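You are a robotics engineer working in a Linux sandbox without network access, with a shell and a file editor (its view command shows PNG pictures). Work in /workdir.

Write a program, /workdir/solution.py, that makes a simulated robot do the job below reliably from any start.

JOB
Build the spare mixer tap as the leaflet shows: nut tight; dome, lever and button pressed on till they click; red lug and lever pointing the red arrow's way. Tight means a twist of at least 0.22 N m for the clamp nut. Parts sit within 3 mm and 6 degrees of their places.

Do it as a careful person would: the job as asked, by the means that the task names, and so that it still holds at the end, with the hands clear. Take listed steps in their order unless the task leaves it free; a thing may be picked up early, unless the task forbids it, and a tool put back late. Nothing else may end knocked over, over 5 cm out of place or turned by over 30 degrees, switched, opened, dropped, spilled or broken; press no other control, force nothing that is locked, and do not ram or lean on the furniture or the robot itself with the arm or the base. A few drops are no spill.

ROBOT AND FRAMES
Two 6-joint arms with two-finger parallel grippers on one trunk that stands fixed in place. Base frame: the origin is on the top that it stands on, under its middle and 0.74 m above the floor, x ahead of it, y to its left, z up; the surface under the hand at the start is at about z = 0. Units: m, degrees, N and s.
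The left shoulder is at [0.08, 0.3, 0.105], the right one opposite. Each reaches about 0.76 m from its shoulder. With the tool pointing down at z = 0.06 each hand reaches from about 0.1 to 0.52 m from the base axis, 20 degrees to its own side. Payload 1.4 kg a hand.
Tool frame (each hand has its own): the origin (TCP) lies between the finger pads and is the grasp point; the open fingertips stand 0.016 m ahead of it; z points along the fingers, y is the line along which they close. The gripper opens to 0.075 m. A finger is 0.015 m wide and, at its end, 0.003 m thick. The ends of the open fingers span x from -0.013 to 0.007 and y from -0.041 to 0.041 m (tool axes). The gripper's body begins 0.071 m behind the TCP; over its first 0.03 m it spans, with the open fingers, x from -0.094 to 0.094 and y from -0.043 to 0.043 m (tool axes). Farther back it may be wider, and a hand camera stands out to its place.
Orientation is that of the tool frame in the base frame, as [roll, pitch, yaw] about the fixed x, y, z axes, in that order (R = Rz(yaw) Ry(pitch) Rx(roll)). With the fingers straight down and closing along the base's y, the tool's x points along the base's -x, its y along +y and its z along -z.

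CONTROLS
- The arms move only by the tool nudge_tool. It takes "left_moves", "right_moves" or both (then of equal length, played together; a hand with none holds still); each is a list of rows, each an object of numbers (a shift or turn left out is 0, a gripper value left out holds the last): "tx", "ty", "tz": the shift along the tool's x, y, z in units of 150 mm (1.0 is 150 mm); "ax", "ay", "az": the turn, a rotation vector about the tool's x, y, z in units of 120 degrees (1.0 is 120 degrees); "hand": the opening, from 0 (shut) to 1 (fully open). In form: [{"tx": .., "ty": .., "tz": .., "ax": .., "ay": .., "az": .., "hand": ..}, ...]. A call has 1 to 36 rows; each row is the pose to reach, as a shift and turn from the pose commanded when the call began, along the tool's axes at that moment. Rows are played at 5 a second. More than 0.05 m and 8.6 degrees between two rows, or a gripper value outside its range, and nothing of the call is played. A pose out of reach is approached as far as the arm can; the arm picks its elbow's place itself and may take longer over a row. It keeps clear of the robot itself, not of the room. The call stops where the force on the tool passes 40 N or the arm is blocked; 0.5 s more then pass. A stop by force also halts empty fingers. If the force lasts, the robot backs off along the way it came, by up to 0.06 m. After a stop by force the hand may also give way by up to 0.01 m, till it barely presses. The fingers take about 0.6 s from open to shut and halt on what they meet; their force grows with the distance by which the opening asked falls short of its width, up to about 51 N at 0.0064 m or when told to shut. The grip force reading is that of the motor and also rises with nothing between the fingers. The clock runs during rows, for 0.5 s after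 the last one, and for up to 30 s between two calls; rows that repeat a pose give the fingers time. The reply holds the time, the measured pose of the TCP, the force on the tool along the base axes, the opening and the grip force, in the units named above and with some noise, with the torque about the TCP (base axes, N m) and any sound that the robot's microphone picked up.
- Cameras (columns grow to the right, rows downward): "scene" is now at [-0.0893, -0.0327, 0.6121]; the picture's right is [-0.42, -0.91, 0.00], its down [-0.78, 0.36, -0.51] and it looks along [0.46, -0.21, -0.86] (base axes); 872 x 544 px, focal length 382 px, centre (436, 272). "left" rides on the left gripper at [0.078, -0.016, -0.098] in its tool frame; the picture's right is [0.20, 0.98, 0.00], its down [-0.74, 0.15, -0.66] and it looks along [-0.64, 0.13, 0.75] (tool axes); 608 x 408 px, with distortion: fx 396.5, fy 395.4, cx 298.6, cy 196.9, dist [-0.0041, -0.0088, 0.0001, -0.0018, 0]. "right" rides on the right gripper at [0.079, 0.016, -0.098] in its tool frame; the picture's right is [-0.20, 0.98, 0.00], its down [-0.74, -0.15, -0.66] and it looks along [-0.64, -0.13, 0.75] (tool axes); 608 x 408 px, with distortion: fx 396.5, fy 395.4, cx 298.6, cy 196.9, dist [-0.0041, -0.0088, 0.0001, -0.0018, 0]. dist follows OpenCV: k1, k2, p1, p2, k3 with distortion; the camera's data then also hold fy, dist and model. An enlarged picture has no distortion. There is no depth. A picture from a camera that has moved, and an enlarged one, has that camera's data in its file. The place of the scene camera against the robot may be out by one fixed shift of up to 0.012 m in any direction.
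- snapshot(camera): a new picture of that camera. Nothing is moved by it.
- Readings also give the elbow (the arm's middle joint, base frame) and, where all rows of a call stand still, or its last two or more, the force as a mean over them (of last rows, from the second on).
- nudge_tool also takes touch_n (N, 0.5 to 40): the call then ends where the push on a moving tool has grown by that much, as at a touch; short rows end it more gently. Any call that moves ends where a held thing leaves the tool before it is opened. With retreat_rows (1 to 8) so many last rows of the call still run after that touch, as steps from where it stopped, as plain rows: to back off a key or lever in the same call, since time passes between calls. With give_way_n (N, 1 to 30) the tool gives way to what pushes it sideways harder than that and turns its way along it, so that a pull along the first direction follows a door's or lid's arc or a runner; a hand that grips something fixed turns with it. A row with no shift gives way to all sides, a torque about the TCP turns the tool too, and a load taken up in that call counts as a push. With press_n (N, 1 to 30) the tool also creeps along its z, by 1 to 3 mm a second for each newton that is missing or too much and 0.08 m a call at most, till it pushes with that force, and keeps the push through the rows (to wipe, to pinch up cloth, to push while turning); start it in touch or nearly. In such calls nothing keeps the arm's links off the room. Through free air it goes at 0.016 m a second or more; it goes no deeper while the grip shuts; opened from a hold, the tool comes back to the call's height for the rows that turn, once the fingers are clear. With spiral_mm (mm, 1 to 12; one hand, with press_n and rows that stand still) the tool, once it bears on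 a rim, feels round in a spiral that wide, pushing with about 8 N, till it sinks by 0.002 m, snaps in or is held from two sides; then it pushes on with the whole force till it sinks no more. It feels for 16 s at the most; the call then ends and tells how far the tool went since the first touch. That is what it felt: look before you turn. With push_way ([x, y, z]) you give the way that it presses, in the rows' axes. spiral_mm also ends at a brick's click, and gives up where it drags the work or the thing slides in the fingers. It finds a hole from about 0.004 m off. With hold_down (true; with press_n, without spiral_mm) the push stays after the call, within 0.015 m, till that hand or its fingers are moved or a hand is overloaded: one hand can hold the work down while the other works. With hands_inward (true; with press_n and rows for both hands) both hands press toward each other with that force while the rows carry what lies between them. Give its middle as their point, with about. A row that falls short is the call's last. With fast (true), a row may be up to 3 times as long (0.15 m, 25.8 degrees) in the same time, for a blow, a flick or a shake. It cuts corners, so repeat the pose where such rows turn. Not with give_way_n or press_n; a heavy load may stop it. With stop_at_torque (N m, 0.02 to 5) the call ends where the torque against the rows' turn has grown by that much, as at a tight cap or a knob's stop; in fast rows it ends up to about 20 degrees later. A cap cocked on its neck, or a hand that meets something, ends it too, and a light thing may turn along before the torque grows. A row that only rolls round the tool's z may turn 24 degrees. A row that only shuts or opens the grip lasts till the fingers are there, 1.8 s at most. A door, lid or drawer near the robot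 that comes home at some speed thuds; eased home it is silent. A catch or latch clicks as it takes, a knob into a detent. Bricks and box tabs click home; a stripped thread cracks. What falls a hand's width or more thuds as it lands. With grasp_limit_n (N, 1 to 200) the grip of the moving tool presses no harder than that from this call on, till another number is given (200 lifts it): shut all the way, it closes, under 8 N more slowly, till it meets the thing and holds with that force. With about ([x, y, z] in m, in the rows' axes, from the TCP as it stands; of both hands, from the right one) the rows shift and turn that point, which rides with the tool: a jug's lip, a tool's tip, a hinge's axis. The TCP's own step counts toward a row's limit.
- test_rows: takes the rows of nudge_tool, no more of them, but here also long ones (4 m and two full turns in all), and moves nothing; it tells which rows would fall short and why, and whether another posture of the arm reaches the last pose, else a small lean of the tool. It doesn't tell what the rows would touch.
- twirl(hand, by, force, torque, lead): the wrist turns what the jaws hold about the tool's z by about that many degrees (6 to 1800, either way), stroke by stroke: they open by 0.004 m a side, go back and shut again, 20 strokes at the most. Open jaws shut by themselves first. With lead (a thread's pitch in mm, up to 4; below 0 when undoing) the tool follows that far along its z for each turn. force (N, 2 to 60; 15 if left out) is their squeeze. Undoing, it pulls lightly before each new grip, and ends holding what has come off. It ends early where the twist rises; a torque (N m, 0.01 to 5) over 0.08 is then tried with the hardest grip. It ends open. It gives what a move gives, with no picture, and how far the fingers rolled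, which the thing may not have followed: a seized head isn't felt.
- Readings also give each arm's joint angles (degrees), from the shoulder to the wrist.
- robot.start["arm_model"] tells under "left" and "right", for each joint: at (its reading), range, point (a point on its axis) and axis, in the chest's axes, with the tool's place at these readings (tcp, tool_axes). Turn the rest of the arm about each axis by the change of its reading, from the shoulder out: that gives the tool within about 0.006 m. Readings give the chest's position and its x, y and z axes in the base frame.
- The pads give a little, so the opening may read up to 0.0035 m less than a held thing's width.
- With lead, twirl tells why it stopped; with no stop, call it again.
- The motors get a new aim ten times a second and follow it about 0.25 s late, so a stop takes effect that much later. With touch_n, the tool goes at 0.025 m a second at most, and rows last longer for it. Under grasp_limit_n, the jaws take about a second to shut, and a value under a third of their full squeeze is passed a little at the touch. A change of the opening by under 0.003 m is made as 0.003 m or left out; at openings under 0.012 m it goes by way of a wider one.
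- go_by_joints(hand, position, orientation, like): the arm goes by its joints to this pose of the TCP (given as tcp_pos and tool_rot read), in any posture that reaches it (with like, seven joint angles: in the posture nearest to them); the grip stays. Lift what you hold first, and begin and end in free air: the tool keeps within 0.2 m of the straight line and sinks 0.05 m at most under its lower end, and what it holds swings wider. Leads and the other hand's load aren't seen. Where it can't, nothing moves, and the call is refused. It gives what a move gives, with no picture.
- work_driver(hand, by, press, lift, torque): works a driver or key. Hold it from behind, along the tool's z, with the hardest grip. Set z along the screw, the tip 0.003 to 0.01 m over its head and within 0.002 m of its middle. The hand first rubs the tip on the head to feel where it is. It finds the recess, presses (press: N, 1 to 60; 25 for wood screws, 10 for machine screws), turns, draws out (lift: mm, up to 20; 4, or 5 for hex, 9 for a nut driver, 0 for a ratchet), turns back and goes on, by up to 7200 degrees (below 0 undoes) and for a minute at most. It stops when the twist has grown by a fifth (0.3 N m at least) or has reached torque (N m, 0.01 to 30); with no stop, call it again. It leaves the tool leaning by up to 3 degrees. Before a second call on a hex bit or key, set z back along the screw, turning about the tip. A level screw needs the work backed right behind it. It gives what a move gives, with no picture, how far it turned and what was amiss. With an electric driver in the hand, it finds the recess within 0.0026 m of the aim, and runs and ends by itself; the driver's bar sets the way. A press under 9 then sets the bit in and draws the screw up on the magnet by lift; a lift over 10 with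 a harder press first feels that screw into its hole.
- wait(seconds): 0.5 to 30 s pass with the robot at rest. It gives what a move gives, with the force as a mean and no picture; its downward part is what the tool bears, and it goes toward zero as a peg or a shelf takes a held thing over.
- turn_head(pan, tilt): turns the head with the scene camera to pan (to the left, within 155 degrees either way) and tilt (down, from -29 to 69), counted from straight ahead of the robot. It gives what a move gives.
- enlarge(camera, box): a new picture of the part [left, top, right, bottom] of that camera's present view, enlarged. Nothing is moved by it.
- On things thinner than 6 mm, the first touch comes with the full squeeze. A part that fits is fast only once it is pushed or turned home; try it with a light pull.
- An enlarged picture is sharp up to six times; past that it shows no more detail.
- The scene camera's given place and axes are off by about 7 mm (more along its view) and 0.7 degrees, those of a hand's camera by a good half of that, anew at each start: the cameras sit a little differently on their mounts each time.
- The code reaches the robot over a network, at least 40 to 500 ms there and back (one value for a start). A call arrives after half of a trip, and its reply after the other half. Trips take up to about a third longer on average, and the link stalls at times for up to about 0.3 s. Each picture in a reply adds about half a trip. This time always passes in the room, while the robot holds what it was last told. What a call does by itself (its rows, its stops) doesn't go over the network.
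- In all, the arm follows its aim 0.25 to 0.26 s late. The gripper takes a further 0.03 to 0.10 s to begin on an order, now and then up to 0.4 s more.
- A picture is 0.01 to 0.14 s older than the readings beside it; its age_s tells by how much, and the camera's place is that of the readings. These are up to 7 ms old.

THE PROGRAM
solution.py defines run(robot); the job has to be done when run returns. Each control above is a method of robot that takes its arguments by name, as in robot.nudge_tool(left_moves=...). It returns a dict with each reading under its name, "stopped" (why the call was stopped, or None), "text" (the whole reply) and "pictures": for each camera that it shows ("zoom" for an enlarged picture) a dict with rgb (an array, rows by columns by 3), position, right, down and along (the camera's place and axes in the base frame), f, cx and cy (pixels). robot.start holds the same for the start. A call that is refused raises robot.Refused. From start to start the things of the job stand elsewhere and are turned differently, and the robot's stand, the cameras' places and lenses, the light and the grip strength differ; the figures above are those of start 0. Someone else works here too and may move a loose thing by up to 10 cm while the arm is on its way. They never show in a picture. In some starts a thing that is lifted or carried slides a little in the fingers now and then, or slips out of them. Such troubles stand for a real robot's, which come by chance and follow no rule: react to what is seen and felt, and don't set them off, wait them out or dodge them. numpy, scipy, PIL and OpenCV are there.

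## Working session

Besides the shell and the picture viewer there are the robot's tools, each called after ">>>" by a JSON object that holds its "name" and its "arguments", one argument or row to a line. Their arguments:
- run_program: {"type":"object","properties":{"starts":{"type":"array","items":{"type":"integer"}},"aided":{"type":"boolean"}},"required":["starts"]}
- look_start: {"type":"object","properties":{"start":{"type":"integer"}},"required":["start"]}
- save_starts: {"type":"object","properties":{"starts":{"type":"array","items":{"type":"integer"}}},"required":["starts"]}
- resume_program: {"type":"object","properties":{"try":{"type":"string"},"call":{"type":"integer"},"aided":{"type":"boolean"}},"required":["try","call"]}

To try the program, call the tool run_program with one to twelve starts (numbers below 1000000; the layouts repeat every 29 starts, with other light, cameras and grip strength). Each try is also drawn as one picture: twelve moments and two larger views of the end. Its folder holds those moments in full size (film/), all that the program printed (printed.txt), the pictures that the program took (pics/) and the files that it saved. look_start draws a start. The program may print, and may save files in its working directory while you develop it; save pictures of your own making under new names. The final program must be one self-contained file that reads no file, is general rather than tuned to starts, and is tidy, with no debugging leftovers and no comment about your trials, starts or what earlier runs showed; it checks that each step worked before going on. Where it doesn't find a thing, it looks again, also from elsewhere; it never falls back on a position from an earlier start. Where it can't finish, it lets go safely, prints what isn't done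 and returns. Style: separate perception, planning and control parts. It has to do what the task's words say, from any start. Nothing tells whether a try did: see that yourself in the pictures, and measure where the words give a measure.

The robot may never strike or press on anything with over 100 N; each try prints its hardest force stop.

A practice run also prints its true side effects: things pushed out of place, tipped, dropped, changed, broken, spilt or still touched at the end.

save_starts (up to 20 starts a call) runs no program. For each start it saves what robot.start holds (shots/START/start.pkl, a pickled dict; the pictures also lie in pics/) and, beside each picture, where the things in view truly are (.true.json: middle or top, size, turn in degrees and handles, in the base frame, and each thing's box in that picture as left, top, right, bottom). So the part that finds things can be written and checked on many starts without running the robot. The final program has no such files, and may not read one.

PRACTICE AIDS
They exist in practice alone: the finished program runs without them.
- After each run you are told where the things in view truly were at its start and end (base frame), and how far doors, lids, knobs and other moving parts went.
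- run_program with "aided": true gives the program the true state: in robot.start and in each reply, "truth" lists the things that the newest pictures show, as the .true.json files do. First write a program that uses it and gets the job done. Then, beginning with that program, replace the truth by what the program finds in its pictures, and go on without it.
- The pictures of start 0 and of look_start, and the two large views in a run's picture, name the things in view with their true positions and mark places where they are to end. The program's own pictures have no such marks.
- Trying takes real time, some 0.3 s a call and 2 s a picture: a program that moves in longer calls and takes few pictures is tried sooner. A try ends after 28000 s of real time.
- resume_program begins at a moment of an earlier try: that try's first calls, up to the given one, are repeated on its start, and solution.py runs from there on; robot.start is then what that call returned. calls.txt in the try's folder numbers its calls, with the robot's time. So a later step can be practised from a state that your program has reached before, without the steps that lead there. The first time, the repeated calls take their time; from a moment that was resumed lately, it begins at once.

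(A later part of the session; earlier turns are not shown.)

>>> {"name": "run_program", "arguments": {
  "starts": [88,90,93,95,97,100],
  "aided": true
}}

```text
start 88: the program ran to its end; ended at 948 s after 595 calls; force stops 0; side effects: none; picture: runs/029_start88/film.png
truly, at the start (base frame, m): mixer tap body middle [0.329, 0.231, 0.064], turned -81.0 degrees; deck gasket middle [0.29, 0.468, 0.016], turned 6.0 degrees; deck plate middle [0.28, 0.559, 0.02], turned 6.0 degrees; bearing ring middle [0.317, 0.003, 0.004], turned -156.0 degrees; swivel spout middle [0.5, -0.089, 0.028], turned 112.0 degrees; bearing ring middle [0.327, -0.247, 0.004], turned -91.0 degrees; tap cartridge middle [0.029, -0.107, 0.026], turned 132.0 degrees; clamp nut middle [0.129, 0.066, 0.009], turned 5.0 degrees; dome cover middle [0.107, -0.158, 0.013], turned -9.0 degrees; steel lever middle [0.17, -0.065, 0.017], turned 112.0 degrees; lever button middle [0.46, 0.36, 0.005], turned 106.0 degrees; leaflet middle [0.604, 0.27, 0.133], turned -90.0 degrees; spout stand middle [0.502, -0.11, 0.029], turned -61.0 degrees; plate rest middle [0.285, 0.514, 0.007], turned -84.0 degrees
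truly, at the end (base frame, m): mixer tap body middle [0.329, 0.231, 0.064], turned -81.0 degrees; deck gasket middle [0.329, 0.232, 0.043], turned -81.0 degrees; deck plate middle [0.329, 0.232, 0.051], turned -81.0 degrees; bearing ring middle [0.329, 0.231, 0.06], turned -172.0 degrees; swivel spout middle [0.244, 0.217, 0.125], turned -80.0 degrees; bearing ring middle [0.329, 0.231, 0.11], turned -90.0 degrees; dome cover middle [0.329, 0.231, 0.127], turned -28.0 degrees; steel lever middle [0.305, 0.227, 0.159], turned -81.0 degrees; lever button middle [0.329, 0.231, 0.169], turned 144.0 degrees
done 10 165 feel spou True | 169 feel spou True | 174 feel spou True | 242 DROP cart. | 287 DROP clam. | 390 DROP dome. | dome t179 H5 | 458 DROP leve. | leve t174 H6 | 525 DROP butt. | 595 The tap is built.

start 90: the program ran to its end; ended at 732 s after 516 calls; force stops 0; side effects: none; picture: runs/029_start90/film.png
truly, at the start (base frame, m): mixer tap body middle [0.315, 0.135, 0.064], turned -83.0 degrees; deck gasket middle [0.323, 0.392, 0.016], turned -6.0 degrees; deck plate middle [0.332, 0.483, 0.02], turned -6.0 degrees; bearing ring middle [0.269, -0.191, 0.004], turned -169.0 degrees; swivel spout middle [0.496, -0.245, 0.031], turned -166.0 degrees; bearing ring middle [0.571, -0.08, 0.004], turned 162.0 degrees; tap cartridge middle [0.211, -0.096, 0.026], turned 134.0 degrees; clamp nut middle [0.256, -0.274, 0.009], turned -160.0 degrees; dome cover middle [0.351, -0.135, 0.013], turned 85.0 degrees; steel lever middle [0.155, -0.211, 0.017], turned 75.0 degrees; lever button middle [0.157, -0.123, 0.005], turned -145.0 degrees; spout stand middle [0.453, -0.195, 0.029], turned -90.0 degrees; plate rest middle [0.328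, 0.438, 0.007], turned -96.0 degrees; leaflet middle [0.575, 0.193, 0.133], turned -90.0 degrees
truly, at the end (base frame, m): mixer tap body middle [0.315, 0.135, 0.064], turned -83.0 degrees; deck gasket middle [0.314, 0.136, 0.043], turned -83.0 degrees; deck plate middle [0.314, 0.136, 0.051], turned -82.0 degrees; bearing ring middle [0.315, 0.135, 0.06], turned 158.0 degrees; swivel spout middle [0.228, 0.132, 0.125], turned -88.0 degrees; bearing ring middle [0.314, 0.135, 0.11], turned -104.0 degrees; tap cartridge middle [0.313, 0.135, 0.131], turned -82.0 degrees; clamp nut middle [0.387, -0.104, 0.009], turned -161.0 degrees; dome cover middle [0.35, -0.136, 0.013], turned 85.0 degrees; steel lever middle [0.155, -0.211, 0.017], turned 75.0 degrees; lever button middle [0.157, -0.123, 0.005], turned -145.0 degrees; plate rest middle [0.328, 0.438, 0.007], turned -96.0 degrees
done 6 113 bearing ring slipped out of the fingers. | 188 feel spou True | 223 bearing ring slipped out of the fingers. | 271 DROP cart. | cart t90 H5 | 345 DROP clam. | 356 right arm was stopped: stopped in row 18 (right hand): the arm was blocked; the commanded pose is now the measured one. | 358 While clearing up, the right arm was stopped: out of reach. | 360 While clearing up, the right arm was stopped: out of reach. | 362 While clearing up, the right arm was stopped: out of reach. | 364 While clearing up, the right arm was stopped: out of reach. | 370 right arm was stopped: out of reach. | 372 While clearing up, the right arm was stopped: out of reach. | 374 While clearing up, the right arm w

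start 93: the program ran to its end; ended at 1242 s after 703 calls; force stops 0; side effects: none; picture: runs/029_start93/film.png
truly, at the start (base frame, m): mixer tap body middle [0.321, -0.16, 0.064], turned 88.0 degrees; deck gasket middle [0.34, 0.098, 0.016], turned 4.0 degrees; deck plate middle [0.335, 0.189, 0.02], turned 4.0 degrees; bearing ring middle [0.165, -0.342, 0.004], turned 61.0 degrees; swivel spout middle [0.484, -0.604, 0.029], turned 66.0 degrees; bearing ring middle [0.575, -0.434, 0.004], turned -80.0 degrees; tap cartridge middle [0.168, -0.141, 0.026], turned 106.0 degrees; clamp nut middle [0.46, -0.31, 0.009], turned 59.0 degrees; dome cover middle [0.094, -0.512, 0.013], turned -161.0 degrees; steel lever middle [0.25, -0.561, 0.017], turned -150.0 degrees; lever button middle [0.268, -0.432, 0.005], turned 179.0 degrees; plate rest middle [0.337, 0.143, 0.007], turned -86.0 degrees; spout stand middle [0.453, -0.495, 0.029], turned -90.0 degrees
truly, at the end (base frame, m): mixer tap body middle [0.321, -0.16, 0.064], turned 88.0 degrees; deck gasket middle [0.321, -0.159, 0.043], turned -92.0 degrees; deck plate middle [0.321, -0.16, 0.051], turned -92.0 degrees; bearing ring middle [0.321, -0.16, 0.11], turned -80.0 degrees; swivel spout middle [0.407, -0.163, 0.125], turned 88.0 degrees; bearing ring middle [0.321, -0.16, 0.06], turned -3.0 degrees; tap cartridge middle [0.323, -0.16, 0.131], turned 86.0 degrees; dome cover middle [0.321, -0.16, 0.127], turned -55.0 degrees; steel lever middle [0.346, -0.161, 0.159], turned 88.0 degrees; lever button middle [0.321, -0.16, 0.169], turned -110.0 degrees
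done 10 136 feel bear True | 151 a pose is out of reach. | 221 feel bear False | 226 feel bear False | 227 bearing ring did not slide on. | 264 DROP cart. | cart t90 H5 | 328 DROP clam. | clam t180 H7 | 446 DROP dome. | 519 DROP leve. | leve t156 H10 | 540 lever slipped out of the fingers. | leve t155 H10 | 574 lever cannot be fitted as it is held. | 649 DROP butt. | 703 The tap is built.

start 95: the program ran to its end; ended at 417 s after 249 calls; force stops 0; side effects: none; picture: runs/029_start95/film.png
truly, at the start (base frame, m): mixer tap body middle [0.269, 0.002, 0.064], turned -90.0 degrees; deck gasket middle [0.254, 0.299, 0.016], turned -4.0 degrees; deck plate middle [0.261, 0.39, 0.02], turned -4.0 degrees; bearing ring middle [0.164, -0.242, 0.004], turned -78.0 degrees; swivel spout middle [0.378, -0.304, 0.077], turned 0.0 degrees; bearing ring middle [0.131, 0.029, 0.004], turned 117.0 degrees; tap cartridge middle [0.214, -0.335, 0.026], turned -75.0 degrees; clamp nut middle [0.4, -0.06, 0.009], turned 10.0 degrees; dome cover middle [0.605, -0.237, 0.013], turned -48.0 degrees; steel lever middle [0.282, -0.337, 0.017], turned -15.0 degrees; lever button middle [0.219, -0.194, 0.005], turned -28.0 degrees; spout stand middle [0.378, -0.298, 0.029], turned -90.0 degrees; plate rest middle [0.257, 0.345, 0.007], turned -94.0 degrees; leaflet middle [0.554, 0.07, 0.133], turned -90.0 degrees
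truly, at the end (base frame, m): mixer tap body middle [0.269, 0.002, 0.064], turned -90.0 degrees; deck gasket middle [0.254, 0.299, 0.016], turned -4.0 degrees; deck plate middle [0.261, 0.39, 0.02], turned -4.0 degrees; bearing ring middle [0.164, -0.242, 0.004], turned -78.0 degrees; swivel spout middle [0.378, -0.304, 0.077], turned 0.0 degrees; bearing ring middle [0.131, 0.029, 0.004], turned 117.0 degrees; tap cartridge middle [0.214, -0.335, 0.026], turned -75.0 degrees; clamp nut middle [0.4, -0.06, 0.009], turned 10.0 degrees; dome cover middle [0.605, -0.237, 0.013], turned -48.0 degrees; steel lever middle [0.282, -0.337, 0.017], turned -15.0 degrees; lever button middle [0.219, -0.194, 0.005], turned -28.0 degrees
done 0 64 fingers did not close on the part. | 80 fingers did not close on the part. | 97 fingers did not close on the part. | 113 fingers did not close on the part. | 131 fingers did not close on the part. | 146 fingers did not close on the part. | 162 fingers did not close on the part. | 178 fingers did not close on the part. | 196 fingers did not close on the part. | 211 fingers did not close on the part. | 227 fingers did not close on the part. | 243 fingers did not close on the part. | 249 Stopped, as the gasket could not be fitted. Not done: gasket, deck plate, bearing ring, spout, bearing ring, cartridge, clamp nut, dome, lever, button.

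start 97: the program ran to its end; ended at 1027 s after 626 calls; force stops 0; side effects: none; picture: runs/029_start97/film.png
truly, at the start (base frame, m): mixer tap body middle [0.297, 0.086, 0.064], turned -154.0 degrees; deck gasket middle [0.259, 0.386, 0.016], turned 12.0 degrees; deck plate middle [0.241, 0.476, 0.02], turned 12.0 degrees; bearing ring middle [0.333, -0.216, 0.004], turned 105.0 degrees; swivel spout middle [0.348, -0.149, 0.031], turned 72.0 degrees; bearing ring middle [0.175, -0.297, 0.004], turned 69.0 degrees; tap cartridge middle [0.064, -0.154, 0.026], turned -130.0 degrees; clamp nut middle [0.126, -0.136, 0.009], turned -8.0 degrees; dome cover middle [0.312, -0.348, 0.013], turned 57.0 degrees; steel lever middle [0.598, -0.138, 0.017], turned 150.0 degrees; lever button middle [0.345, -0.101, 0.005], turned -145.0 degrees; spout stand middle [0.435, -0.19, 0.029], turned -92.0 degrees; leaflet middle [0.586, 0.217, 0.133], turned -90.0 degrees; plate rest middle [0.25, 0.431, 0.007], turned -78.0 degrees
truly, at the end (base frame, m): mixer tap body middle [0.297, 0.086, 0.064], turned -154.0 degrees; deck gasket middle [0.297, 0.087, 0.043], turned -154.0 degrees; deck plate middle [0.297, 0.086, 0.051], turned 26.0 degrees; bearing ring middle [0.296, 0.086, 0.06], turned 137.0 degrees; swivel spout middle [0.26, 0.164, 0.125], turned -155.0 degrees; bearing ring middle [0.297, 0.086, 0.11], turned 80.0 degrees; tap cartridge middle [0.296, 0.087, 0.131], turned -154.0 degrees; clamp nut middle [0.297, 0.086, 0.126], turned -27.0 degrees; dome cover middle [0.297, 0.086, 0.127], turned 63.0 degrees; steel lever middle [0.287, 0.108, 0.159], turned -156.0 degrees; lever button middle [0.297, 0.086, 0.169], turned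 170.0 degrees
done 10 82 feel gask True | 259 DROP cart. | 315 DROP clam. | 426 DROP dome. | dome t178 H4 | 486 DROP leve. | 555 DROP butt. | butt t91 H9 | 626 The tap is built.

start 100: the program ran to its end; ended at 1102 s after 675 calls; force stops 0; side effects: none; picture: runs/029_start100/film.png
truly, at the start (base frame, m): mixer tap body middle [0.312, 0.227, 0.064], turned -88.0 degrees; deck gasket middle [0.294, 0.481, 0.016], turned -11.0 degrees; deck plate middle [0.311, 0.571, 0.02], turned -11.0 degrees; bearing ring middle [0.44, 0.188, 0.004], turned -11.0 degrees; swivel spout middle [0.528, -0.077, 0.027], turned -108.0 degrees; bearing ring middle [0.181, 0.022, 0.004], turned -149.0 degrees; tap cartridge middle [0.159, -0.185, 0.026], turned -63.0 degrees; clamp nut middle [0.14, 0.133, 0.009], turned -136.0 degrees; dome cover middle [0.307, -0.002, 0.013], turned -86.0 degrees; steel lever middle [0.134, -0.065, 0.017], turned -67.0 degrees; lever button middle [0.616, -0.078, 0.005], turned -101.0 degrees; leaflet middle [0.604, 0.27, 0.133], turned -90.0 degrees; spout stand middle [0.527, -0.106, 0.029], turned -69.0 degrees; plate rest middle [0.303, 0.526, 0.007], turned -101.0 degrees
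truly, at the end (base frame, m): mixer tap body middle [0.312, 0.227, 0.064], turned -88.0 degrees; deck gasket middle [0.313, 0.227, 0.043], turned -88.0 degrees; deck plate middle [0.313, 0.227, 0.051], turned -88.0 degrees; bearing ring middle [0.312, 0.227, 0.11], turned 14.0 degrees; swivel spout middle [0.226, 0.225, 0.125], turned -89.0 degrees; bearing ring middle [0.312, 0.227, 0.06], turned -174.0 degrees; dome cover middle [0.312, 0.227, 0.127], turned 47.0 degrees; steel lever middle [0.287, 0.226, 0.159], turned -88.0 degrees; lever button middle [0.312, 0.227, 0.169], turned 124.0 degrees
done 10 278 DROP cart. | cart t92 H6 | 343 DROP clam. | 445 DROP dome. | dome t177 H5 | 511 DROP leve. | 609 DROP butt. | butt t179 H8 | 675 The tap is built.
```

```bash
cd /workdir; ls runs | tail -12; . dev/r.sh; cat dev/r.sh; r 029_start95 0 120 220 | head -90; wc -l src/*.py
```

```text
024_start87
025_start0
025_start1
026_start0
027_start72
028_start72
029_start100
029_start88
029_start90
029_start93
029_start95
029_start97
r () 
{ 
    awk -v a=$2 -v b=$3 '{ if (match($0,/\[[0-9]+ /)) n=substr($0,RSTART+1,RLENGTH-2)+0 } n>=a && n<=b' runs/$1/out.txt | grep -v "travel\|\] tap " | cut -c1-${4:-175}
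}
[5 11s] front board 0.93 498 [274.03  -4.49   5.68] 180 1 [ 4.03 -3.49  5.68 -0.87 -0.43 -0.37]
[7 11s] board 0.95 512 [-6.42  5.83 -8.33  0.52  0.55 -0.43]
[9 11s] front leaflet 0.75 397 [555.31  62.42   3.89] -2 1 [-2.69 -8.58  3.89 -1.14  0.2  -1.97]
[10 11s] front spout stand 0.78 312 [ 385.7  -224.2     3.41] -90 0 [ 1.7  -5.2   3.41  0.39  0.31  0.31]
[11 11s] front plate rest 0.48 221 [267.56 339.28  -2.56] 86 0 [ 3.56  1.28 -2.56 -0.37 -0.16  3.05]
[12 11s] front deck plate 0.87 345 [273.24 388.3    7.43] 85 2 [ 0.24  5.3  -6.57 -1.44 -0.59  2.58]
[13 11s] front gasket 0.75 314 [262.88 292.03  13.35] 86 0 [ 1.88 -0.97 -0.65 -0.08 -0.01 -4.35]
[14 11s] front spout 0.27 80 [ 489.87 -465.74   20.78] 72 90 [-1.29  2.1  -4.22 -0.44  1.43 -2.96]
[15 11s] front spout 0.81 275 [ 384.98 -222.27   19.25] -91 1 [-11.02   3.88   5.25   1.19   0.53  -0.78]
[16 11s] front clamp nut 0.91 335 [404.39 -65.91   6.13] -0 0 [-6.61  1.09  6.13 -0.24 -0.01 -0.  ]
[17 11s] front cartridge 0.85 283 [ 222.87 -338.2     3.31] -165 0 [ -3.49  -4.98   3.31  -0.23  -0.14 -14.85]
[18 11s] front button 0.96 178 [ 229.17 -200.71   -1.31] -0 0 [-1.83  1.29 -1.31 -0.27 -0.05 -0.  ]
[19 11s] front lever 0.87 313 [ 299.   -319.99   -3.11] -105 0 [ 1.52 -1.18 -3.11 -0.06  0.22  0.25]
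[20 11s] front dome 0.71 256 [ 621.52 -244.94   -5.61] -0 0 [ 3.52 -0.94 -5.61 -0.16 -0.38 -0.  ]
[21 11s] front bearing ring 0.83 342 [136.6   21.82  11.14] -0 0 [-4.4  -1.18 11.14 -0.15  0.18 -0.  ]
[22 11s] front bearing ring 0.84 347 [ 168.45 -243.84   11.76] -0 0 [-2.55  3.16 11.76 -0.02  0.35 -0.  ]
== survey [22 11s] lack [] 606 70
   [24 30s] fingers miss [ 2.59 -0.1  -1.42  0.16  0.2  -0.29] F [-0.1  0.3  0. ] M [ 0.01  0.01 -0.02] op 75.1 0.1
   [26 32s] fingers miss [ 1.39 -0.6  -2.02  0.25  0.4  -0.33] F [1.3 0.1 1. ] M [-0.01  0.    0.03] op 19.8 0.0
[27 32s] mount [-1.22  5.12 -0.13 -0.65  0.11 -0.13]
[29 36s] board 0.93 136 [ -6.84  -1.4  -20.27   0.15  -0.07  -2.43]
[31 42s] board 0.96 182 [-8.41 -0.55 -9.74  0.99  0.05 -0.43]
[33 46s] board 0.88 233 [ 5.   -8.18 -1.43  0.34  0.13  0.35]
[35 50s] board 0.83 161 [ 7.23 -1.87 -5.51 -0.02  0.27 -0.25]
[37 53s] board 0.93 178 [ 1.96 -0.46 -1.85 -0.01 -0.27 -0.01]
   [40 63s] fingers miss [ 3.29  2.5  -3.32 -0.16  0.1   0.39] F [-0.1 -0.3  0.3] M [ 0.01 -0.01 -0.01] op 75.1 0.1
   [42 65s] fingers miss [ 3.09  2.2  -3.72 -0.08  0.2   0.34] F [ 1.1 -0.6  0.2] M [-0.01 -0.01 -0.02] op 19.6 0.1
[43 65s] mount [-2.84 -0.85  3.62 -0.14 -0.04  0.51]
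[45 68s] board 0.94 217 [10.95 -0.14 -1.49  1.2  -1.19  1.04]
[47 72s] board 0.94 264 [ 0.84  3.77 -2.01 -0.04  0.43  0.89]
[49 77s] board 0.95 224 [ 4.84  0.32 -0.65 -0.12 -0.37 -0.3 ]
[51 81s] board 0.91 172 [-2.51  1.08  1.09  0.27 -0.06  0.16]
[53 83s] board 0.93 182 [ 0.41  0.63  0.44  0.01 -0.04  0.51]
== survey [54 89s] lack [] 606 70
== [55 89s] gasket [262.6  291.77  13.85] left 4.8  [365. 505.   0.]
[57 94s] front gasket 0.90 148 [258.19 283.29  16.78] 86 0 [-4.41 -8.48  2.93  0.03 -0.09 -0.02]
   [58 96s] settled miss [-0.74 -0.16 -0.87 -0.22  0.36 -0.18] F [0.1 0.1 0. ] M [0.01 0.03 0.02] op 72.0 0.1
   [60 98s] settled miss [-0.77  0.07 -1.14  0.16  0.24  0.09] F [0.8 0.4 0.4] M [-0.02 -0.02  0.01] op 72.0 0.1
   [61 104s] fingers miss [-0.66 -0.13 -1.03  0.35  0.22  0.23] F [ 0.1  0.  -0.6] M [ 0.03  0.04 -0.01] op 0.2 0.1
   [63 106s] fingers miss [ 0.03 -0.09 -0.47  0.3   0.19 -0.05] F [ 0.1  0.6 -0.1] M [ 0.02 -0.02  0.01] op 72.2 0.1
Trying again, as the fingers did not close on the part.
[68 112s] front board 0.96 505 [278.03  -4.59  -0.5 ] 180 0 [ 0.3  -0.21 -0.5  -0.11 -0.03 -0.06]
[70 112s] front gasket 0.74 309 [263.08 292.19  13.05] 86 0 [ 4.9   8.9  -3.73 -0.11  0.04  0.01]
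== survey [70 112s] lack [] 374 21
== [71 112s] gasket [262.52 291.67  14.05] left 5.8  [295. 505.   0.]
[73 120s] front gasket 0.86 156 [260.91 283.39  21.  ] 86 0 [-1.61 -8.27  6.95  0.02  0.06 -0.01]
   [74 122s] settled miss [-0.21 -0.46 -0.38  0.39  0.07 -0.01] F [ 1.3  0.6 -0.4] M [ 0.   -0.02 -0.03] op 72.2 0.0
   [76 124s] settled miss [-0.65 -0.14 -0.8   0.19 -0.12  0.04] F [0.1 0.2 0.4] M [ 0.01  0.01 -0.02] op 72.2 0.0
   [77 130s] fingers miss [-0.17 -1.14 -0.32 -0.28  0.1   0.07] F [-0.7 -0.2 -0.5] M [-0.02  0.02  0.  ] op 0.0 43.2
   [79 132s] fingers miss [ 0.39  0.   -0.2  -0.2  -0.09  0.05] F [-0.7  0.4 -0.3] M [0.   0.02 0.  ] op 71.6 0.0
Trying again, as the fingers did not close on the part.
[84 139s] front board 0.96 506 [278.03  -4.59  -0.5 ] 180 0 [ 0.3  -0.21 -0.5  -0.11 -0.03 -0.06]
[86 139s] front gasket 0.74 306 [262.39 291.52  14.36] 86 0 [ 1.48  8.12 -6.64 -0.23  0.12  0.12]
== survey [86 139s] lack [] 373 21
== [87 139s] gasket [262.68 291.79  13.86] left 8.8  [365. 505.   0.]
[89 146s] front gasket 0.91 151 [258.31 283.19  16.55] 86 0 [-4.37 -8.6   2.69  0.04 -0.07 -0.13]
   [90 149s] settled miss [-0.54 -0.14 -1.64 -0.24  0.15 -0.37] F [0.4 0.3 0.8] M [ 0.02  0.01 -0.04] op 71.6 0.1
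   [93 152s] settled miss [-0.6   0.08 -0.92 -0.05  0.23  0.07] F [-0.4  0.3 -1.7] M [ 0.01 -0.02  0.  ] op 71.6 0.0
   [94 157s] fingers miss [-0.23  0.47  0.11  0.14  0.22  0.2 ] F [-0.3  0.1 -0.6] M [ 0.    0.03 -0.02] op 0.0 0.1
   [96 160s] fingers miss [ 0.01  0.2  -0.08  0.29 -0.02  0.05] F [0.3 0.1 0.3] M [ 0.   -0.01  0.  ] op 72.2 0.0
Trying again, as the fingers did not close on the part.
[101 166s] front board 0.95 502 [278.03  -4.58  -0.5 ] 180 0 [ 0.3  -0.21 -0.5  -0.11 -0.03 -0.06]
[103 166s] front gasket 0.74 309 [263.04 292.12  13.16] 86 0 [ 4.73  8.93 -3.39 -0.04  0.04  0.01]
== survey [103 166s] lack [] 373 21
== [104 166s] gasket [262.48 291.59  14.16] left 9.8  [295. 505.   0.]
[106 174s] front gasket 0.87 159 [260.97 283.32  21.03] 86 0 [-1.51 -8.28  6.87  0.02  0.05 -0.01]
   [108 177s] settled miss [ 0.33 -0.17 -1.12 -0.01 -0.1   0.  ] F [-0.2 -0.8 -0.6] M [-0.01 -0.03  0.02] op 72.2 0.0
   [109 178s] settled miss [ 0.48 -0.96 -0.14 -0.2  -0.19 -0.04] F [-0.5 -0.6  0.4] M [ 0.04  0.03 -0.05] op 72.2 0.0
   [110 184s] fingers miss [ 0.29 -2.05 -0.26 -0.3  -0.09 -0.02] F [ 0.1 -0.1 -0.6] M [ 0.    0.05 -0.01] op 0.0 19.4
   [112 186s] fingers miss [-0.28 -1.7  -0.03 -0.1  -0.    0.03] F [0.6 1.  0.1] M [-0.03  0.    0.  ] op 71.8 0.1
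Trying again, as the fingers did not close on the part.
[117 193s] front board 0.95 501 [278.03  -4.59  -0.51] 180 0 [ 0.3  -0.21 -0.51 -0.11 -0.03 -0.06]
[119 193s] front gasket 0.72 300 [262.72 291.82  13.79] 86 0 [ 1.75  8.51 -7.24 -0.17  0.05  0.1 ]
== survey [119 193s] lack [] 374 22
== [120 193s] gasket [262.73 291.83  13.79] left 12.8  [365. 505.   0.]
   185 src/a_geometry.py
   186 src/b_shapes.py
   196 src/c_vision.py
   182 src/d_kinematics.py
   330 src/e_finding.py
   155 src/e_locating.py
   772 src/f_planning.py
   229 src/g_control.py
   401 src/h_skills.py
   247 src/i_survey.py
   195 src/j_job.py
  3078 total
```

```bash
cd /workdir; cat src/h_skills.py
```

```text
# ======================================================================================
# CONTROL: the skills from which the job is put together
# ======================================================================================

PITCH, THREAD_RUN = 1.5 * MM, 4 * MM
TIGHT = 0.34


class Worker:
    """The head and the two hands in their room."""

    def __init__(self, robot):
        self.rig, self.room = Rig(robot), Room()
        self.head = Head(self.rig)
        self.hands = {side: Hand(self.rig, side) for side in ARM_BASES}
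        self.room.arms = {side: hand.arm for side, hand in self.hands.items()}

    def space(self, hand, without=()):
        other = self.hands[other_side(hand.side)]
        if other.load is not None:
            other.load.T = other.part()
        return self.room.space(hand.side, [*without, hand.load], other.q())

    def travel(self, hand, goal, opening=None, margin=0.022):
        """Takes a hand and what it holds to these joints by a free way."""
        if np.isnan(goal).any():
            raise Trouble("a pose is out of reach")
        load = hand.load and (hand.load.shape, hand.held)
        corners = self.space(hand).path(hand.goal, goal, max(opening or 0, hand.opening()), load, margin)
        if corners is None:
            raise Trouble("there is no free way")
        hand.through(corners, pace=0.8 if load else 1.0, opening=opening)

    def park(self, but=None):
        for hand in self.hands.values():
            if hand is not but and np.abs(hand.goal - PARKED[hand.side]).max() > 3 * DEG:
                self.travel(hand, PARKED[hand.side])

    def unfold(self):
        """Draws both hands up and back from where they begin, before anything is known of the room."""
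        for hand in self.hands.values():
            hand.through([hand.goal, FOLDED, PARKED[hand.side]])

    def blockers(self, hand, view, without=()):
        """The fingers and the things that may hide something in this view."""
        back = inv(view.T)
        near = [thing for thing in self.room.things if thing not in without and thing is not hand.load
                and norm(thing.middle() - view.T[:3, 3]) < 0.25 + thing.shape.radius]
        return view.fingers + [(thing.shape.mesh, back @ thing.T) for thing in near]

    def calibrate(self, hand):
        """Finds the camera's mount from the fingers, and the arm's true geometry from views of the board."""
        arm, board, views = hand.arm, self.room.board, []
        self.travel(hand, FOLDED)
        for opening in (FULL_OPENING, 0.02):
            hand.fingers(opening)
            views.append((hand.picture(), hand.opening()))
        arm.seen_mount = find_mount(arm.seen_mount, views)
        arm.adopt(arm.x)
        for attempt in range(10):
            if len(arm.sightings) >= 5:
                return
            goal = next_board_view(self.space(hand), board, hand.goal, attempt)
            self.travel(hand, goal, FULL_OPENING, margin=0.022 if len(arm.sightings) > 1 else 0.05)
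            view = hand.picture()
            seen, fit = sight_board(view, board, self.blockers(hand, view, [board]), len(arm.sightings) < 2)
            if fit.support > 0.4 and fit.count > 80:
                arm.learn(hand.q(), seen @ POST_MARK, board.T @ POST_MARK, SIGHTING_WEIGHTS)
        if len(arm.sightings) < 3:
            raise Trouble(f"the {hand.side} camera did not find the board")

    # ---------------------------------------------------------------- taking and setting down

    def look_at(self, hand, thing, reach=0.012):
        """A thing's pose as it shows from close by."""
        view, shape = hand.picture(surroundings(thing.T, thing.shape, reach)), thing.shape
        other, blockers = self.hands[other_side(hand.side)], self.blockers(hand, view, [thing])
        tilt = 0.05 if shape is SPOUT or tilt_of(thing.T) > 2 * DEG else 0.006
        yaw = {CARTRIDGE: 0.4, LEVER: 0.12, SPOUT: 0.05, GASKET: 0.04, PLATE: 0.04}.get(shape, 1e-4)
        spread = [reach / 2, reach / 2, 0.002, tilt, tilt, yaw]
        if other.load is thing or (shape is not SPOUT and tilt_of(thing.T) > 10 * DEG):
            spread = [0.004] * 3 + [0.1] * 3
            blockers.append((fingers_at(other.opening()), inv(view.T) @ other.tool()))
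        T, fit = best_front(view, PATTERN_OF[shape], [thing.T], spread, blockers, reach)
        if fit.support < 0.55 and not thing.fitted:
            T, fit = shake(view, shape, T, fit, blockers, reach)
        if fit.support < 0.45:
            thing.lost = not thing.fitted
            raise Missing(f"the {shape.name} is not where it was")
        return PATTERN_OF[shape].nearest(T, thing.T)

    def close_on(self, hand, at, width, squeeze):
        """Moves the open fingers in from behind to the tool pose at, and shuts them on something that wide."""
        hand.line(at @ shift(z=-0.7 * BACK_OFF), raised(at, 0.003), pace=0.6, hold=1)
        hand.settle(0.9 * MM, 3 * MM, tries=2)
        balls = hand_ball_centres(at, opened(width))
        touches = min(balls[:, 2].min(), distance(self.room.board.solids()[:1], balls).min()) < 0.003
        hand.line(at, hold=1, push=hand.pressing(-1.5 * touches * UP, apply(at, FINGERTIP)))
        if not touches:
            hand.settle(1.2 * MM, 1.2 * MM, tries=2)
        before = hand.tool()
        if not -0.0045 < hand.fingers(0.0, squeeze) - width < 0.003:
            self.back_off(hand, width)
            raise Trouble("the fingers did not close on the part")
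        return before

    def back_off(self, hand, width):
        """Takes the strain off the arm, opens the fingers and draws them back."""
        hand.line(hand.tool())
        hand.fingers(opened(width))
        hand.line(hand.tool() @ shift(z=-BACK_OFF), pace=0.6)

    def grasp(self, hand, thing, grip, width, squeeze):
        """Looks at a thing and closes on it, unless it turns out to lie otherwise than planned; tells if it did."""
        expected = thing.T
        self.travel(hand, hand.arm.joints(thing.T @ grip @ shift(z=-BACK_OFF)), opened(width))
        thing.T = self.look_at(hand, thing)
        at = thing.T @ grip
        if norm(offset(expected, thing.T)[3:]) > 15 * DEG or hand.arm.margin(hand.arm.joints(at)) < 0:
            return False
        hand.held = inv(self.close_on(hand, at, width, squeeze)) @ thing.T
        hand.held[1, 3] = inv(grip)[1, 3]
        hand.load, hand.width = thing, hand.opening()
        return True

    def take(self, hand, thing, carry, squeeze):
        """Picks a thing up as planned; tells if it could."""
        if not self.grasp(hand, thing, carry.grip, carry.width, squeeze):
            return False
        hand.line(raised(thing.T @ carry.grip, self.room.lift(thing)), pace=0.4, hold=1)
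        return True

    def let_go(self, hand):
        thing, hand.load = hand.load, None
        thing.T = hand.part()
        self.back_off(hand, hand.opening())

    def check_hold(self, hand):
        """Measures how the held thing lies in the fingers."""
        view = hand.picture(surroundings(hand.part(), hand.load.shape, 0.012))
        held, fit = locate_held(Sight(view, inv(hand.arm.mount), hand.opening()), hand.load.shape, hand.held, 0.006)
        return held if fit.support > 0.45 else hand.held

    def hand_over(self, giver, step, fines):
        """Passes what a hand holds to the other one, in a grasp that suits the step; returns that hand."""
        taker, thing = self.hands[other_side(giver.side)], giver.load
        meeting = Meeting(self.room, thing, step, taker.side, fines)
        for _ in range(3):
            giver.held = self.check_hold(giver)
            cost, T, k = meeting.plan(inv(giver.held), giver.opening())
            if not np.isfinite(cost):
                break
            self.park(but=giver)
            self.travel(giver, giver.arm.joints(T @ inv(giver.held)))
            thing.T = giver.part()
            if self.grasp(taker, thing, step.grasps.T[k], step.grasps.width[k], step.squeeze):
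                self.let_go(giver)
                self.park(but=taker)
                return taker
            giver.held = giver.held @ pose(rotation=(inv(giver.part()) @ thing.T)[:3, :3])
        raise Awkward(f"the {step.shape.name} cannot be handed over")

    def set_down(self, hand, spot):
        """Puts the held thing on the mat at this pose."""
        self.travel(hand, hand.arm.joints(raised(spot, 0.025) @ inv(hand.held)))
        held = self.check_hold(hand)
        if hand.arm.margin(hand.arm.joints(spot @ inv(held))) > 0:
            hand.held = held
        self.lower(hand, hand.landing(spot, 0.0))
        self.bear_down(hand, hand.landing(spot, 0.0), 3.0)
        self.let_go(hand)

    def withdraw(self, hand):
        """Gets a hand out of close quarters after a mishap, with what it still holds."""
        hand.line(hand.tool(), pace=0.5)
        if hand.load is not None:
            hand.load.T = hand.part()
            rise = self.room.lift(hand.load) if self.room.on_tap(hand.load.T) else 0.05 - hand.load.T[2, 3]
            goals = [raised(hand.tool(), rise * share) for share in (1, 0.7, 0.4) if rise > 0]
        elif self.space(hand).gaps(hand.q(), opened(hand.opening())).min() < 0.012:
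            hand.fingers(opened(hand.opening()))
            goals = [hand.tool() @ shift(z=-BACK_OFF * share) for share in (1, 0.7, 0.4)]
        else:
            goals = []
        for goal in goals:
            if hand.arm.margin(hand.arm.joints(goal)) > -1 * DEG:
                return hand.line(goal, pace=0.3)

    # ---------------------------------------------------------------- fitting

    def post_witness(self, hand, height):
        """Brings the other hand to where its camera sees this one's work at that height on the tap."""
        witness, eye = self.hands[other_side(hand.side)], self.head if hand.load.shape is SPOUT else hand
        q = witness_view(self.space(witness), witness.goal, self.room.space(hand.side, [hand.load]), hand.q(),
                         apply(self.room.board.T, (0, 0, height)), eye.camera()[:3, 3])
        if q is not None:
            self.travel(witness, q, FULL_OPENING, margin=0.03)
        return [] if q is None else [witness]

    def look_at_fit(self, hand, height, reach, witnesses=()):
        """Measures the held part against the tap; returns the board's pose as it shows from here, or None."""
        tool, shape = hand.tool(), hand.load.shape

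        def around(size):
            return np.vstack([apply(tool @ hand.held, (0, 0, min(shape.top, 0.04) / 2)) + size * CORNERS,
                              apply(self.room.board.T, (0, 0, height - 0.02)) + size * CORNERS])

        own = around(0.05 if shape in (GASKET, PLATE) else 0.03 + reach)
        views = [self.head.picture(np.vstack([own, apply(tool @ hand.held, shape.skin)])) if shape is SPOUT
                 else hand.picture(own)] + [witness.picture(around(0.045)) for witness in witnesses]
        board, held = locate_fit(views, self.room.board.T, self.room.tap_mesh(), height, shape, tool, hand.held,
                                 hand.opening(), reach)
        if held is not None:
            hand.held = held
        return board if held is not None else None

    def hover(self, hand, step, witnessed):
        """Brings the held part exactly over its place; returns the part's pose at home."""
        board, yaw, found, witnesses = self.room.board.T, None, 0, []
        for look in range(7):
            costs = fitting_costs(self.room.space(hand.side, [hand.load]), step, self.room.board.T,
                                  inv(hand.held)[None], np.array([hand.opening()]), 1 * DEG)[0]
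            if not np.isfinite(costs.min()):
                raise Awkward(f"the {step.shape.name} cannot be fitted as it is held")
            if yaw is None or costs[yaw] > costs.min() + 4:
                yaw, found, witnesses = costs.argmin(), 0, []
                above = shift(z=step.entry + HOVER) @ turn_z(step.yaws[yaw])
                q = hand.arm.joints(np.array([raised(board, more) @ above @ inv(hand.held) for more in (0.012, 0.006, 0)]))
                self.park(but=hand)
                self.travel(hand, q[np.argmax(hand.arm.margin(q) >= min(2 * DEG, hand.arm.margin(q).max()))])
            if witnessed and found == 1:
                witnesses = self.post_witness(hand, step.entry)
            seen = self.look_at_fit(hand, step.entry, (0.003 if found else 0.005) * (1 + look // 3), witnesses)
            if seen is None:
                seen = self.look_at_fit(hand, step.entry, 0.012, witnesses)
            if seen is None:
                raise Missing(f"the {step.shape.name} and the tap do not show together")
            board, found = seen, found + 1
            miss = offset(hand.part(), board @ above)
            if found > 1 and norm(miss[:2]) < (0.6 + 0.2 * found) * MM and norm(miss[3:]) < (0.6 + 0.2 * found) * DEG:
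                return board @ shift(z=step.home) @ turn_z(step.yaws[yaw])
            if hand.arm.margin(hand.arm.joints(board @ above @ inv(hand.held))) > 0:
                hand.line(board @ above @ inv(hand.held), pace=0.5, hold=1)
                hand.settle(0.6 * MM, 3 * MM, point=hand.held[:3, 3], tries=2)
        raise Trouble(f"the {step.shape.name} could not be lined up")

    @staticmethod
    def lower(hand, T):
        """Lowers the held part toward the pose T; tells by how much it stays above it."""
        hand.line(T @ inv(hand.held), pace=0.25, hold=1)
        return hand.part()[2, 3] - T[2, 3]

    @staticmethod
    def bear_down(hand, T, force):
        """Pushes the held part straight down from where it sticks above the pose T; tells by how much it stays
        above T."""
        at = raised(T, max(0.0, hand.part()[2, 3] - T[2, 3]))
        hand.line(at @ inv(hand.held), pace=0.25, hold=1, push=hand.pressing(-force * UP, at[:3, 3]))
        return hand.part()[2, 3] - T[2, 3]

    @staticmethod
    def feel_round(hand, T, turns_, rock, swing):
        """Moves the part, as it is pushed down, in a spiral round the pose T, rocking it and swinging it about
        its axis, till it sinks; tells if it did."""
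        at = raised(T, hand.part()[2, 3] - T[2, 3])
        for turn in range(turns_):
            poses = [moved(at, np.r_[0.2 * MM * a * np.array([math.cos(a), math.sin(a), 0]), min(1, a / 9) * np.array(
                [rock * math.cos(1.4 * a), rock * math.sin(1.4 * a), swing * math.sin(0.75 * a)])])
                     for a in np.linspace(turn, turn + 1, 25) * 2 * math.pi]
            hand.follow(hand.arm.joints(np.array(poses) @ inv(hand.held)), hand.push, rows=8 + 3 * turn)
            if hand.part()[2, 3] < at[2, 3] - 0.002:
                return True
        return False

    def slide_on(self, hand, step, home):
        """Leads the held part over each narrow place down to its home, and gives that as it was felt; where the
        part jams it is lifted off again."""
        def felt():
            return pose(np.r_[hand.part()[:2, 3], home[2, 3]], home[:3, :3])

        sleeve, last = step.shape is SPOUT, hand.landing(home, home[2, 3])[2, 3] - home[2, 3]
        swing = step.keyed * (2.5 if step.shape.radius > 0.1 else 6) * DEG
        self.lower(hand, raised(home, step.entry + 0.003 - step.home))
        hand.settle(0.5 * MM, 3 * MM, point=hand.held[:3, 3], tries=2)
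        for height in (*step.stages, step.home):
            rise, allowed = max(height - step.home, last), 0.004 if step.crown or height > step.home else 0.0028
            lag, forces = self.lower(hand, raised(home, rise)), [2.5, 5.5]
            guided = hand.part()[2, 3] - home[2, 3] < step.entry - step.home - 0.006
            if sleeve and guided:
                home = felt()
            while lag > allowed and forces:
                before, lag = lag, self.bear_down(hand, raised(home, rise), forces[0])
                if lag > max(allowed, before - 0.0015):
                    if self.feel_round(hand, home, 3 if guided or sleeve else 5, 1.5 * DEG * sleeve, swing):
                        home = felt()
                    else:
                        forces.pop(0)
                    lag = hand.part()[2, 3] - home[2, 3] - rise
            if lag > allowed:
                self.lower(hand, raised(home, step.entry + HOVER - step.home))
                raise Trouble(f"the {step.shape.name} did not slide on")
        self.bear_down(hand, raised(home, last), 2.5)
        return home

    def press(self, hand, point, clicks):
        """Presses down at a point, harder and harder, till it clicks or the fingers slide; tells if it clicked."""
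        self.park(but=hand)
        at = hand.tool()
        for force in PRESS_FORCES:
            push = hand.pressing(-force * UP, point)
            asked = hand.command(hand.goal, push)
            if self.rig.clicks > clicks or hand.tool()[2, 3] < at[2, 3] - 0.011 \
                    or joint_margin(asked) < -1.5 * DEG or lag_of(hand.goal, asked) > MOST_LAG:
                break
            try:
                hand.follow(hand.goal[None], push, pace=0.35, hold=1)
            except Stopped:
                break
        hand.line(hand.tool(), pace=0.5)
        return self.rig.clicks > clicks

    def press_on_top(self, thing, step):
        """Presses a part that sits on the tap with the fingertips; tells if it clicked."""
        self.park()
        (cost, at), hand = min(((plan_press(self.space(hand, [thing]), thing.T, step), hand)
                                for hand in self.hands.values()), key=lambda plan: plan[0][0])
        if not np.isfinite(cost):
            raise Trouble(f"the {step.shape.name} cannot be reached from above")
        self.travel(hand, hand.arm.joints(raised(at, 0.025)), 0.03)
        at = self.look_at(hand, thing, 0.004) @ inv(thing.T) @ at
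        hand.line(raised(at, 0.005), pace=0.4, hold=1, opening=step.crown[1] * MM)
        hand.settle(0.6 * MM, 2 * MM)
        hand.line(at, pace=0.15, hold=1, push=hand.pressing(-3 * UP, apply(at, FINGERTIP)))
        clicked = self.press(hand, apply(at, FINGERTIP), self.rig.clicks)
        hand.line(raised(at, 0.025), pace=0.5)
        return clicked

    # ---------------------------------------------------------------- turning

    def tighten(self, nut, step):
        """Runs the nut down stroke by stroke and draws it tight."""
        (grasp, span), hand = max(((plan_stroke(self.space(hand, [nut]), nut.T, step.grasps), hand)
                                   for hand in self.hands.values()), key=lambda plan: plan[0][1])
        if span < 30 * DEG:
            raise Trouble("the nut cannot be turned")
        grip, width = step.grasps.T[grasp], step.grasps.width[grasp]
        self.park(but=hand)
        self.travel(hand, hand.arm.joints(nut.T @ grip @ shift(z=-BACK_OFF)), opened(width))
        T = self.look_at(hand, nut, 0.004)
        T = pose(T[:3, 3], nut.T[:3, :3])
        self.close_on(hand, T @ grip, width, step.squeeze)
        angles = np.linspace(0, span - 6 * DEG, 30)
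        for _ in range(math.ceil(1700 * DEG / angles[-1])):
            sink = np.minimum(angles * PITCH / (2 * math.pi), max(0.0, T[2, 3] - step.home + 0.005))
            arc = hand.arm.joints(np.array([raised(T, -dz) @ turn_z(-a) @ grip for a, dz in zip(angles, sink)]))
            try:
                hand.follow(arc, hand.pressing(-3 * UP, T[:3, 3]), stop_at_torque=0.2)
            except Stopped:
                if self.draw_tight(hand, T[:3, 3]):
                    self.back_off(hand, width)
                    return
            T = raised(T, -sink[np.abs(arc - hand.q()).sum(1).argmin()])
            hand.fingers(width + 0.012)
            back = hand.arm.joints(np.array([T @ turn_z(-a) @ grip for a in angles]))
            hand.follow(back[np.abs(back - hand.q()).sum(1).argmin()::-1], hold=1)
            hand.fingers(0.0, step.squeeze)
        self.back_off(hand, width)
        raise Trouble("the nut did not get tight")

    @staticmethod
    def draw_tight(hand, axis):
        """With the hardest grip turns slowly on about an upright axis; tells whether the twist got high enough."""
        hand.fingers(0.0, 60)
        start, best = hand.tool(), 0.0
        for angle in np.arange(3, 40, 2) * DEG:
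            ahead = pose(axis) @ turn_z(-angle) @ pose(-axis) @ start
            if hand.arm.margin(hand.arm.joints(ahead)) < 0 or best > TIGHT or (angle > 12 * DEG and best < 0.12):
                break
            hand.line(ahead, pace=0.2, hold=2)
            best = max(best, min(hand.reading("moment")[2], -(hand.miss()[5] + 0.7 * DEG) * JOINT_STIFFNESS[5]))
        return best > TIGHT

    def swivel(self, spout, step, yaw):
        """Leads the spout round by its pipe toward a yaw, as far as one grasp can take it; tells if it arrived."""
        grasps = step.grasps
        plans = [(*plan_swivel(self.space(hand, [spout]), arc, grasps.T, grasps.width, grasps.cost / 3), hand, arc)
                 for arc in list(swivel_arcs(self.room, spout, yaw))[:1] for hand in self.hands.values()]
        merit, grasp, count, hand, arc = max(plans, key=lambda plan: plan[0], default=(-np.inf,) + (None,) * 4)
        if not np.isfinite(merit):
            raise Trouble("the spout cannot be swivelled")
        grip, width = grasps.T[grasp], grasps.width[grasp]
        self.park(but=hand)
        self.travel(hand, hand.arm.joints(arc[0] @ grip @ shift(z=-BACK_OFF)), opened(width))
        self.close_on(hand, arc[0] @ grip, width, 15)
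        hand.line(*(arc[1:count] @ grip), pace=0.5, hold=1)
        hand.settle(1.0 * MM, 5 * MM, tries=2)
        spout.T = arc[count - 1]
        self.back_off(hand, width)
        return count == len(arc)
```

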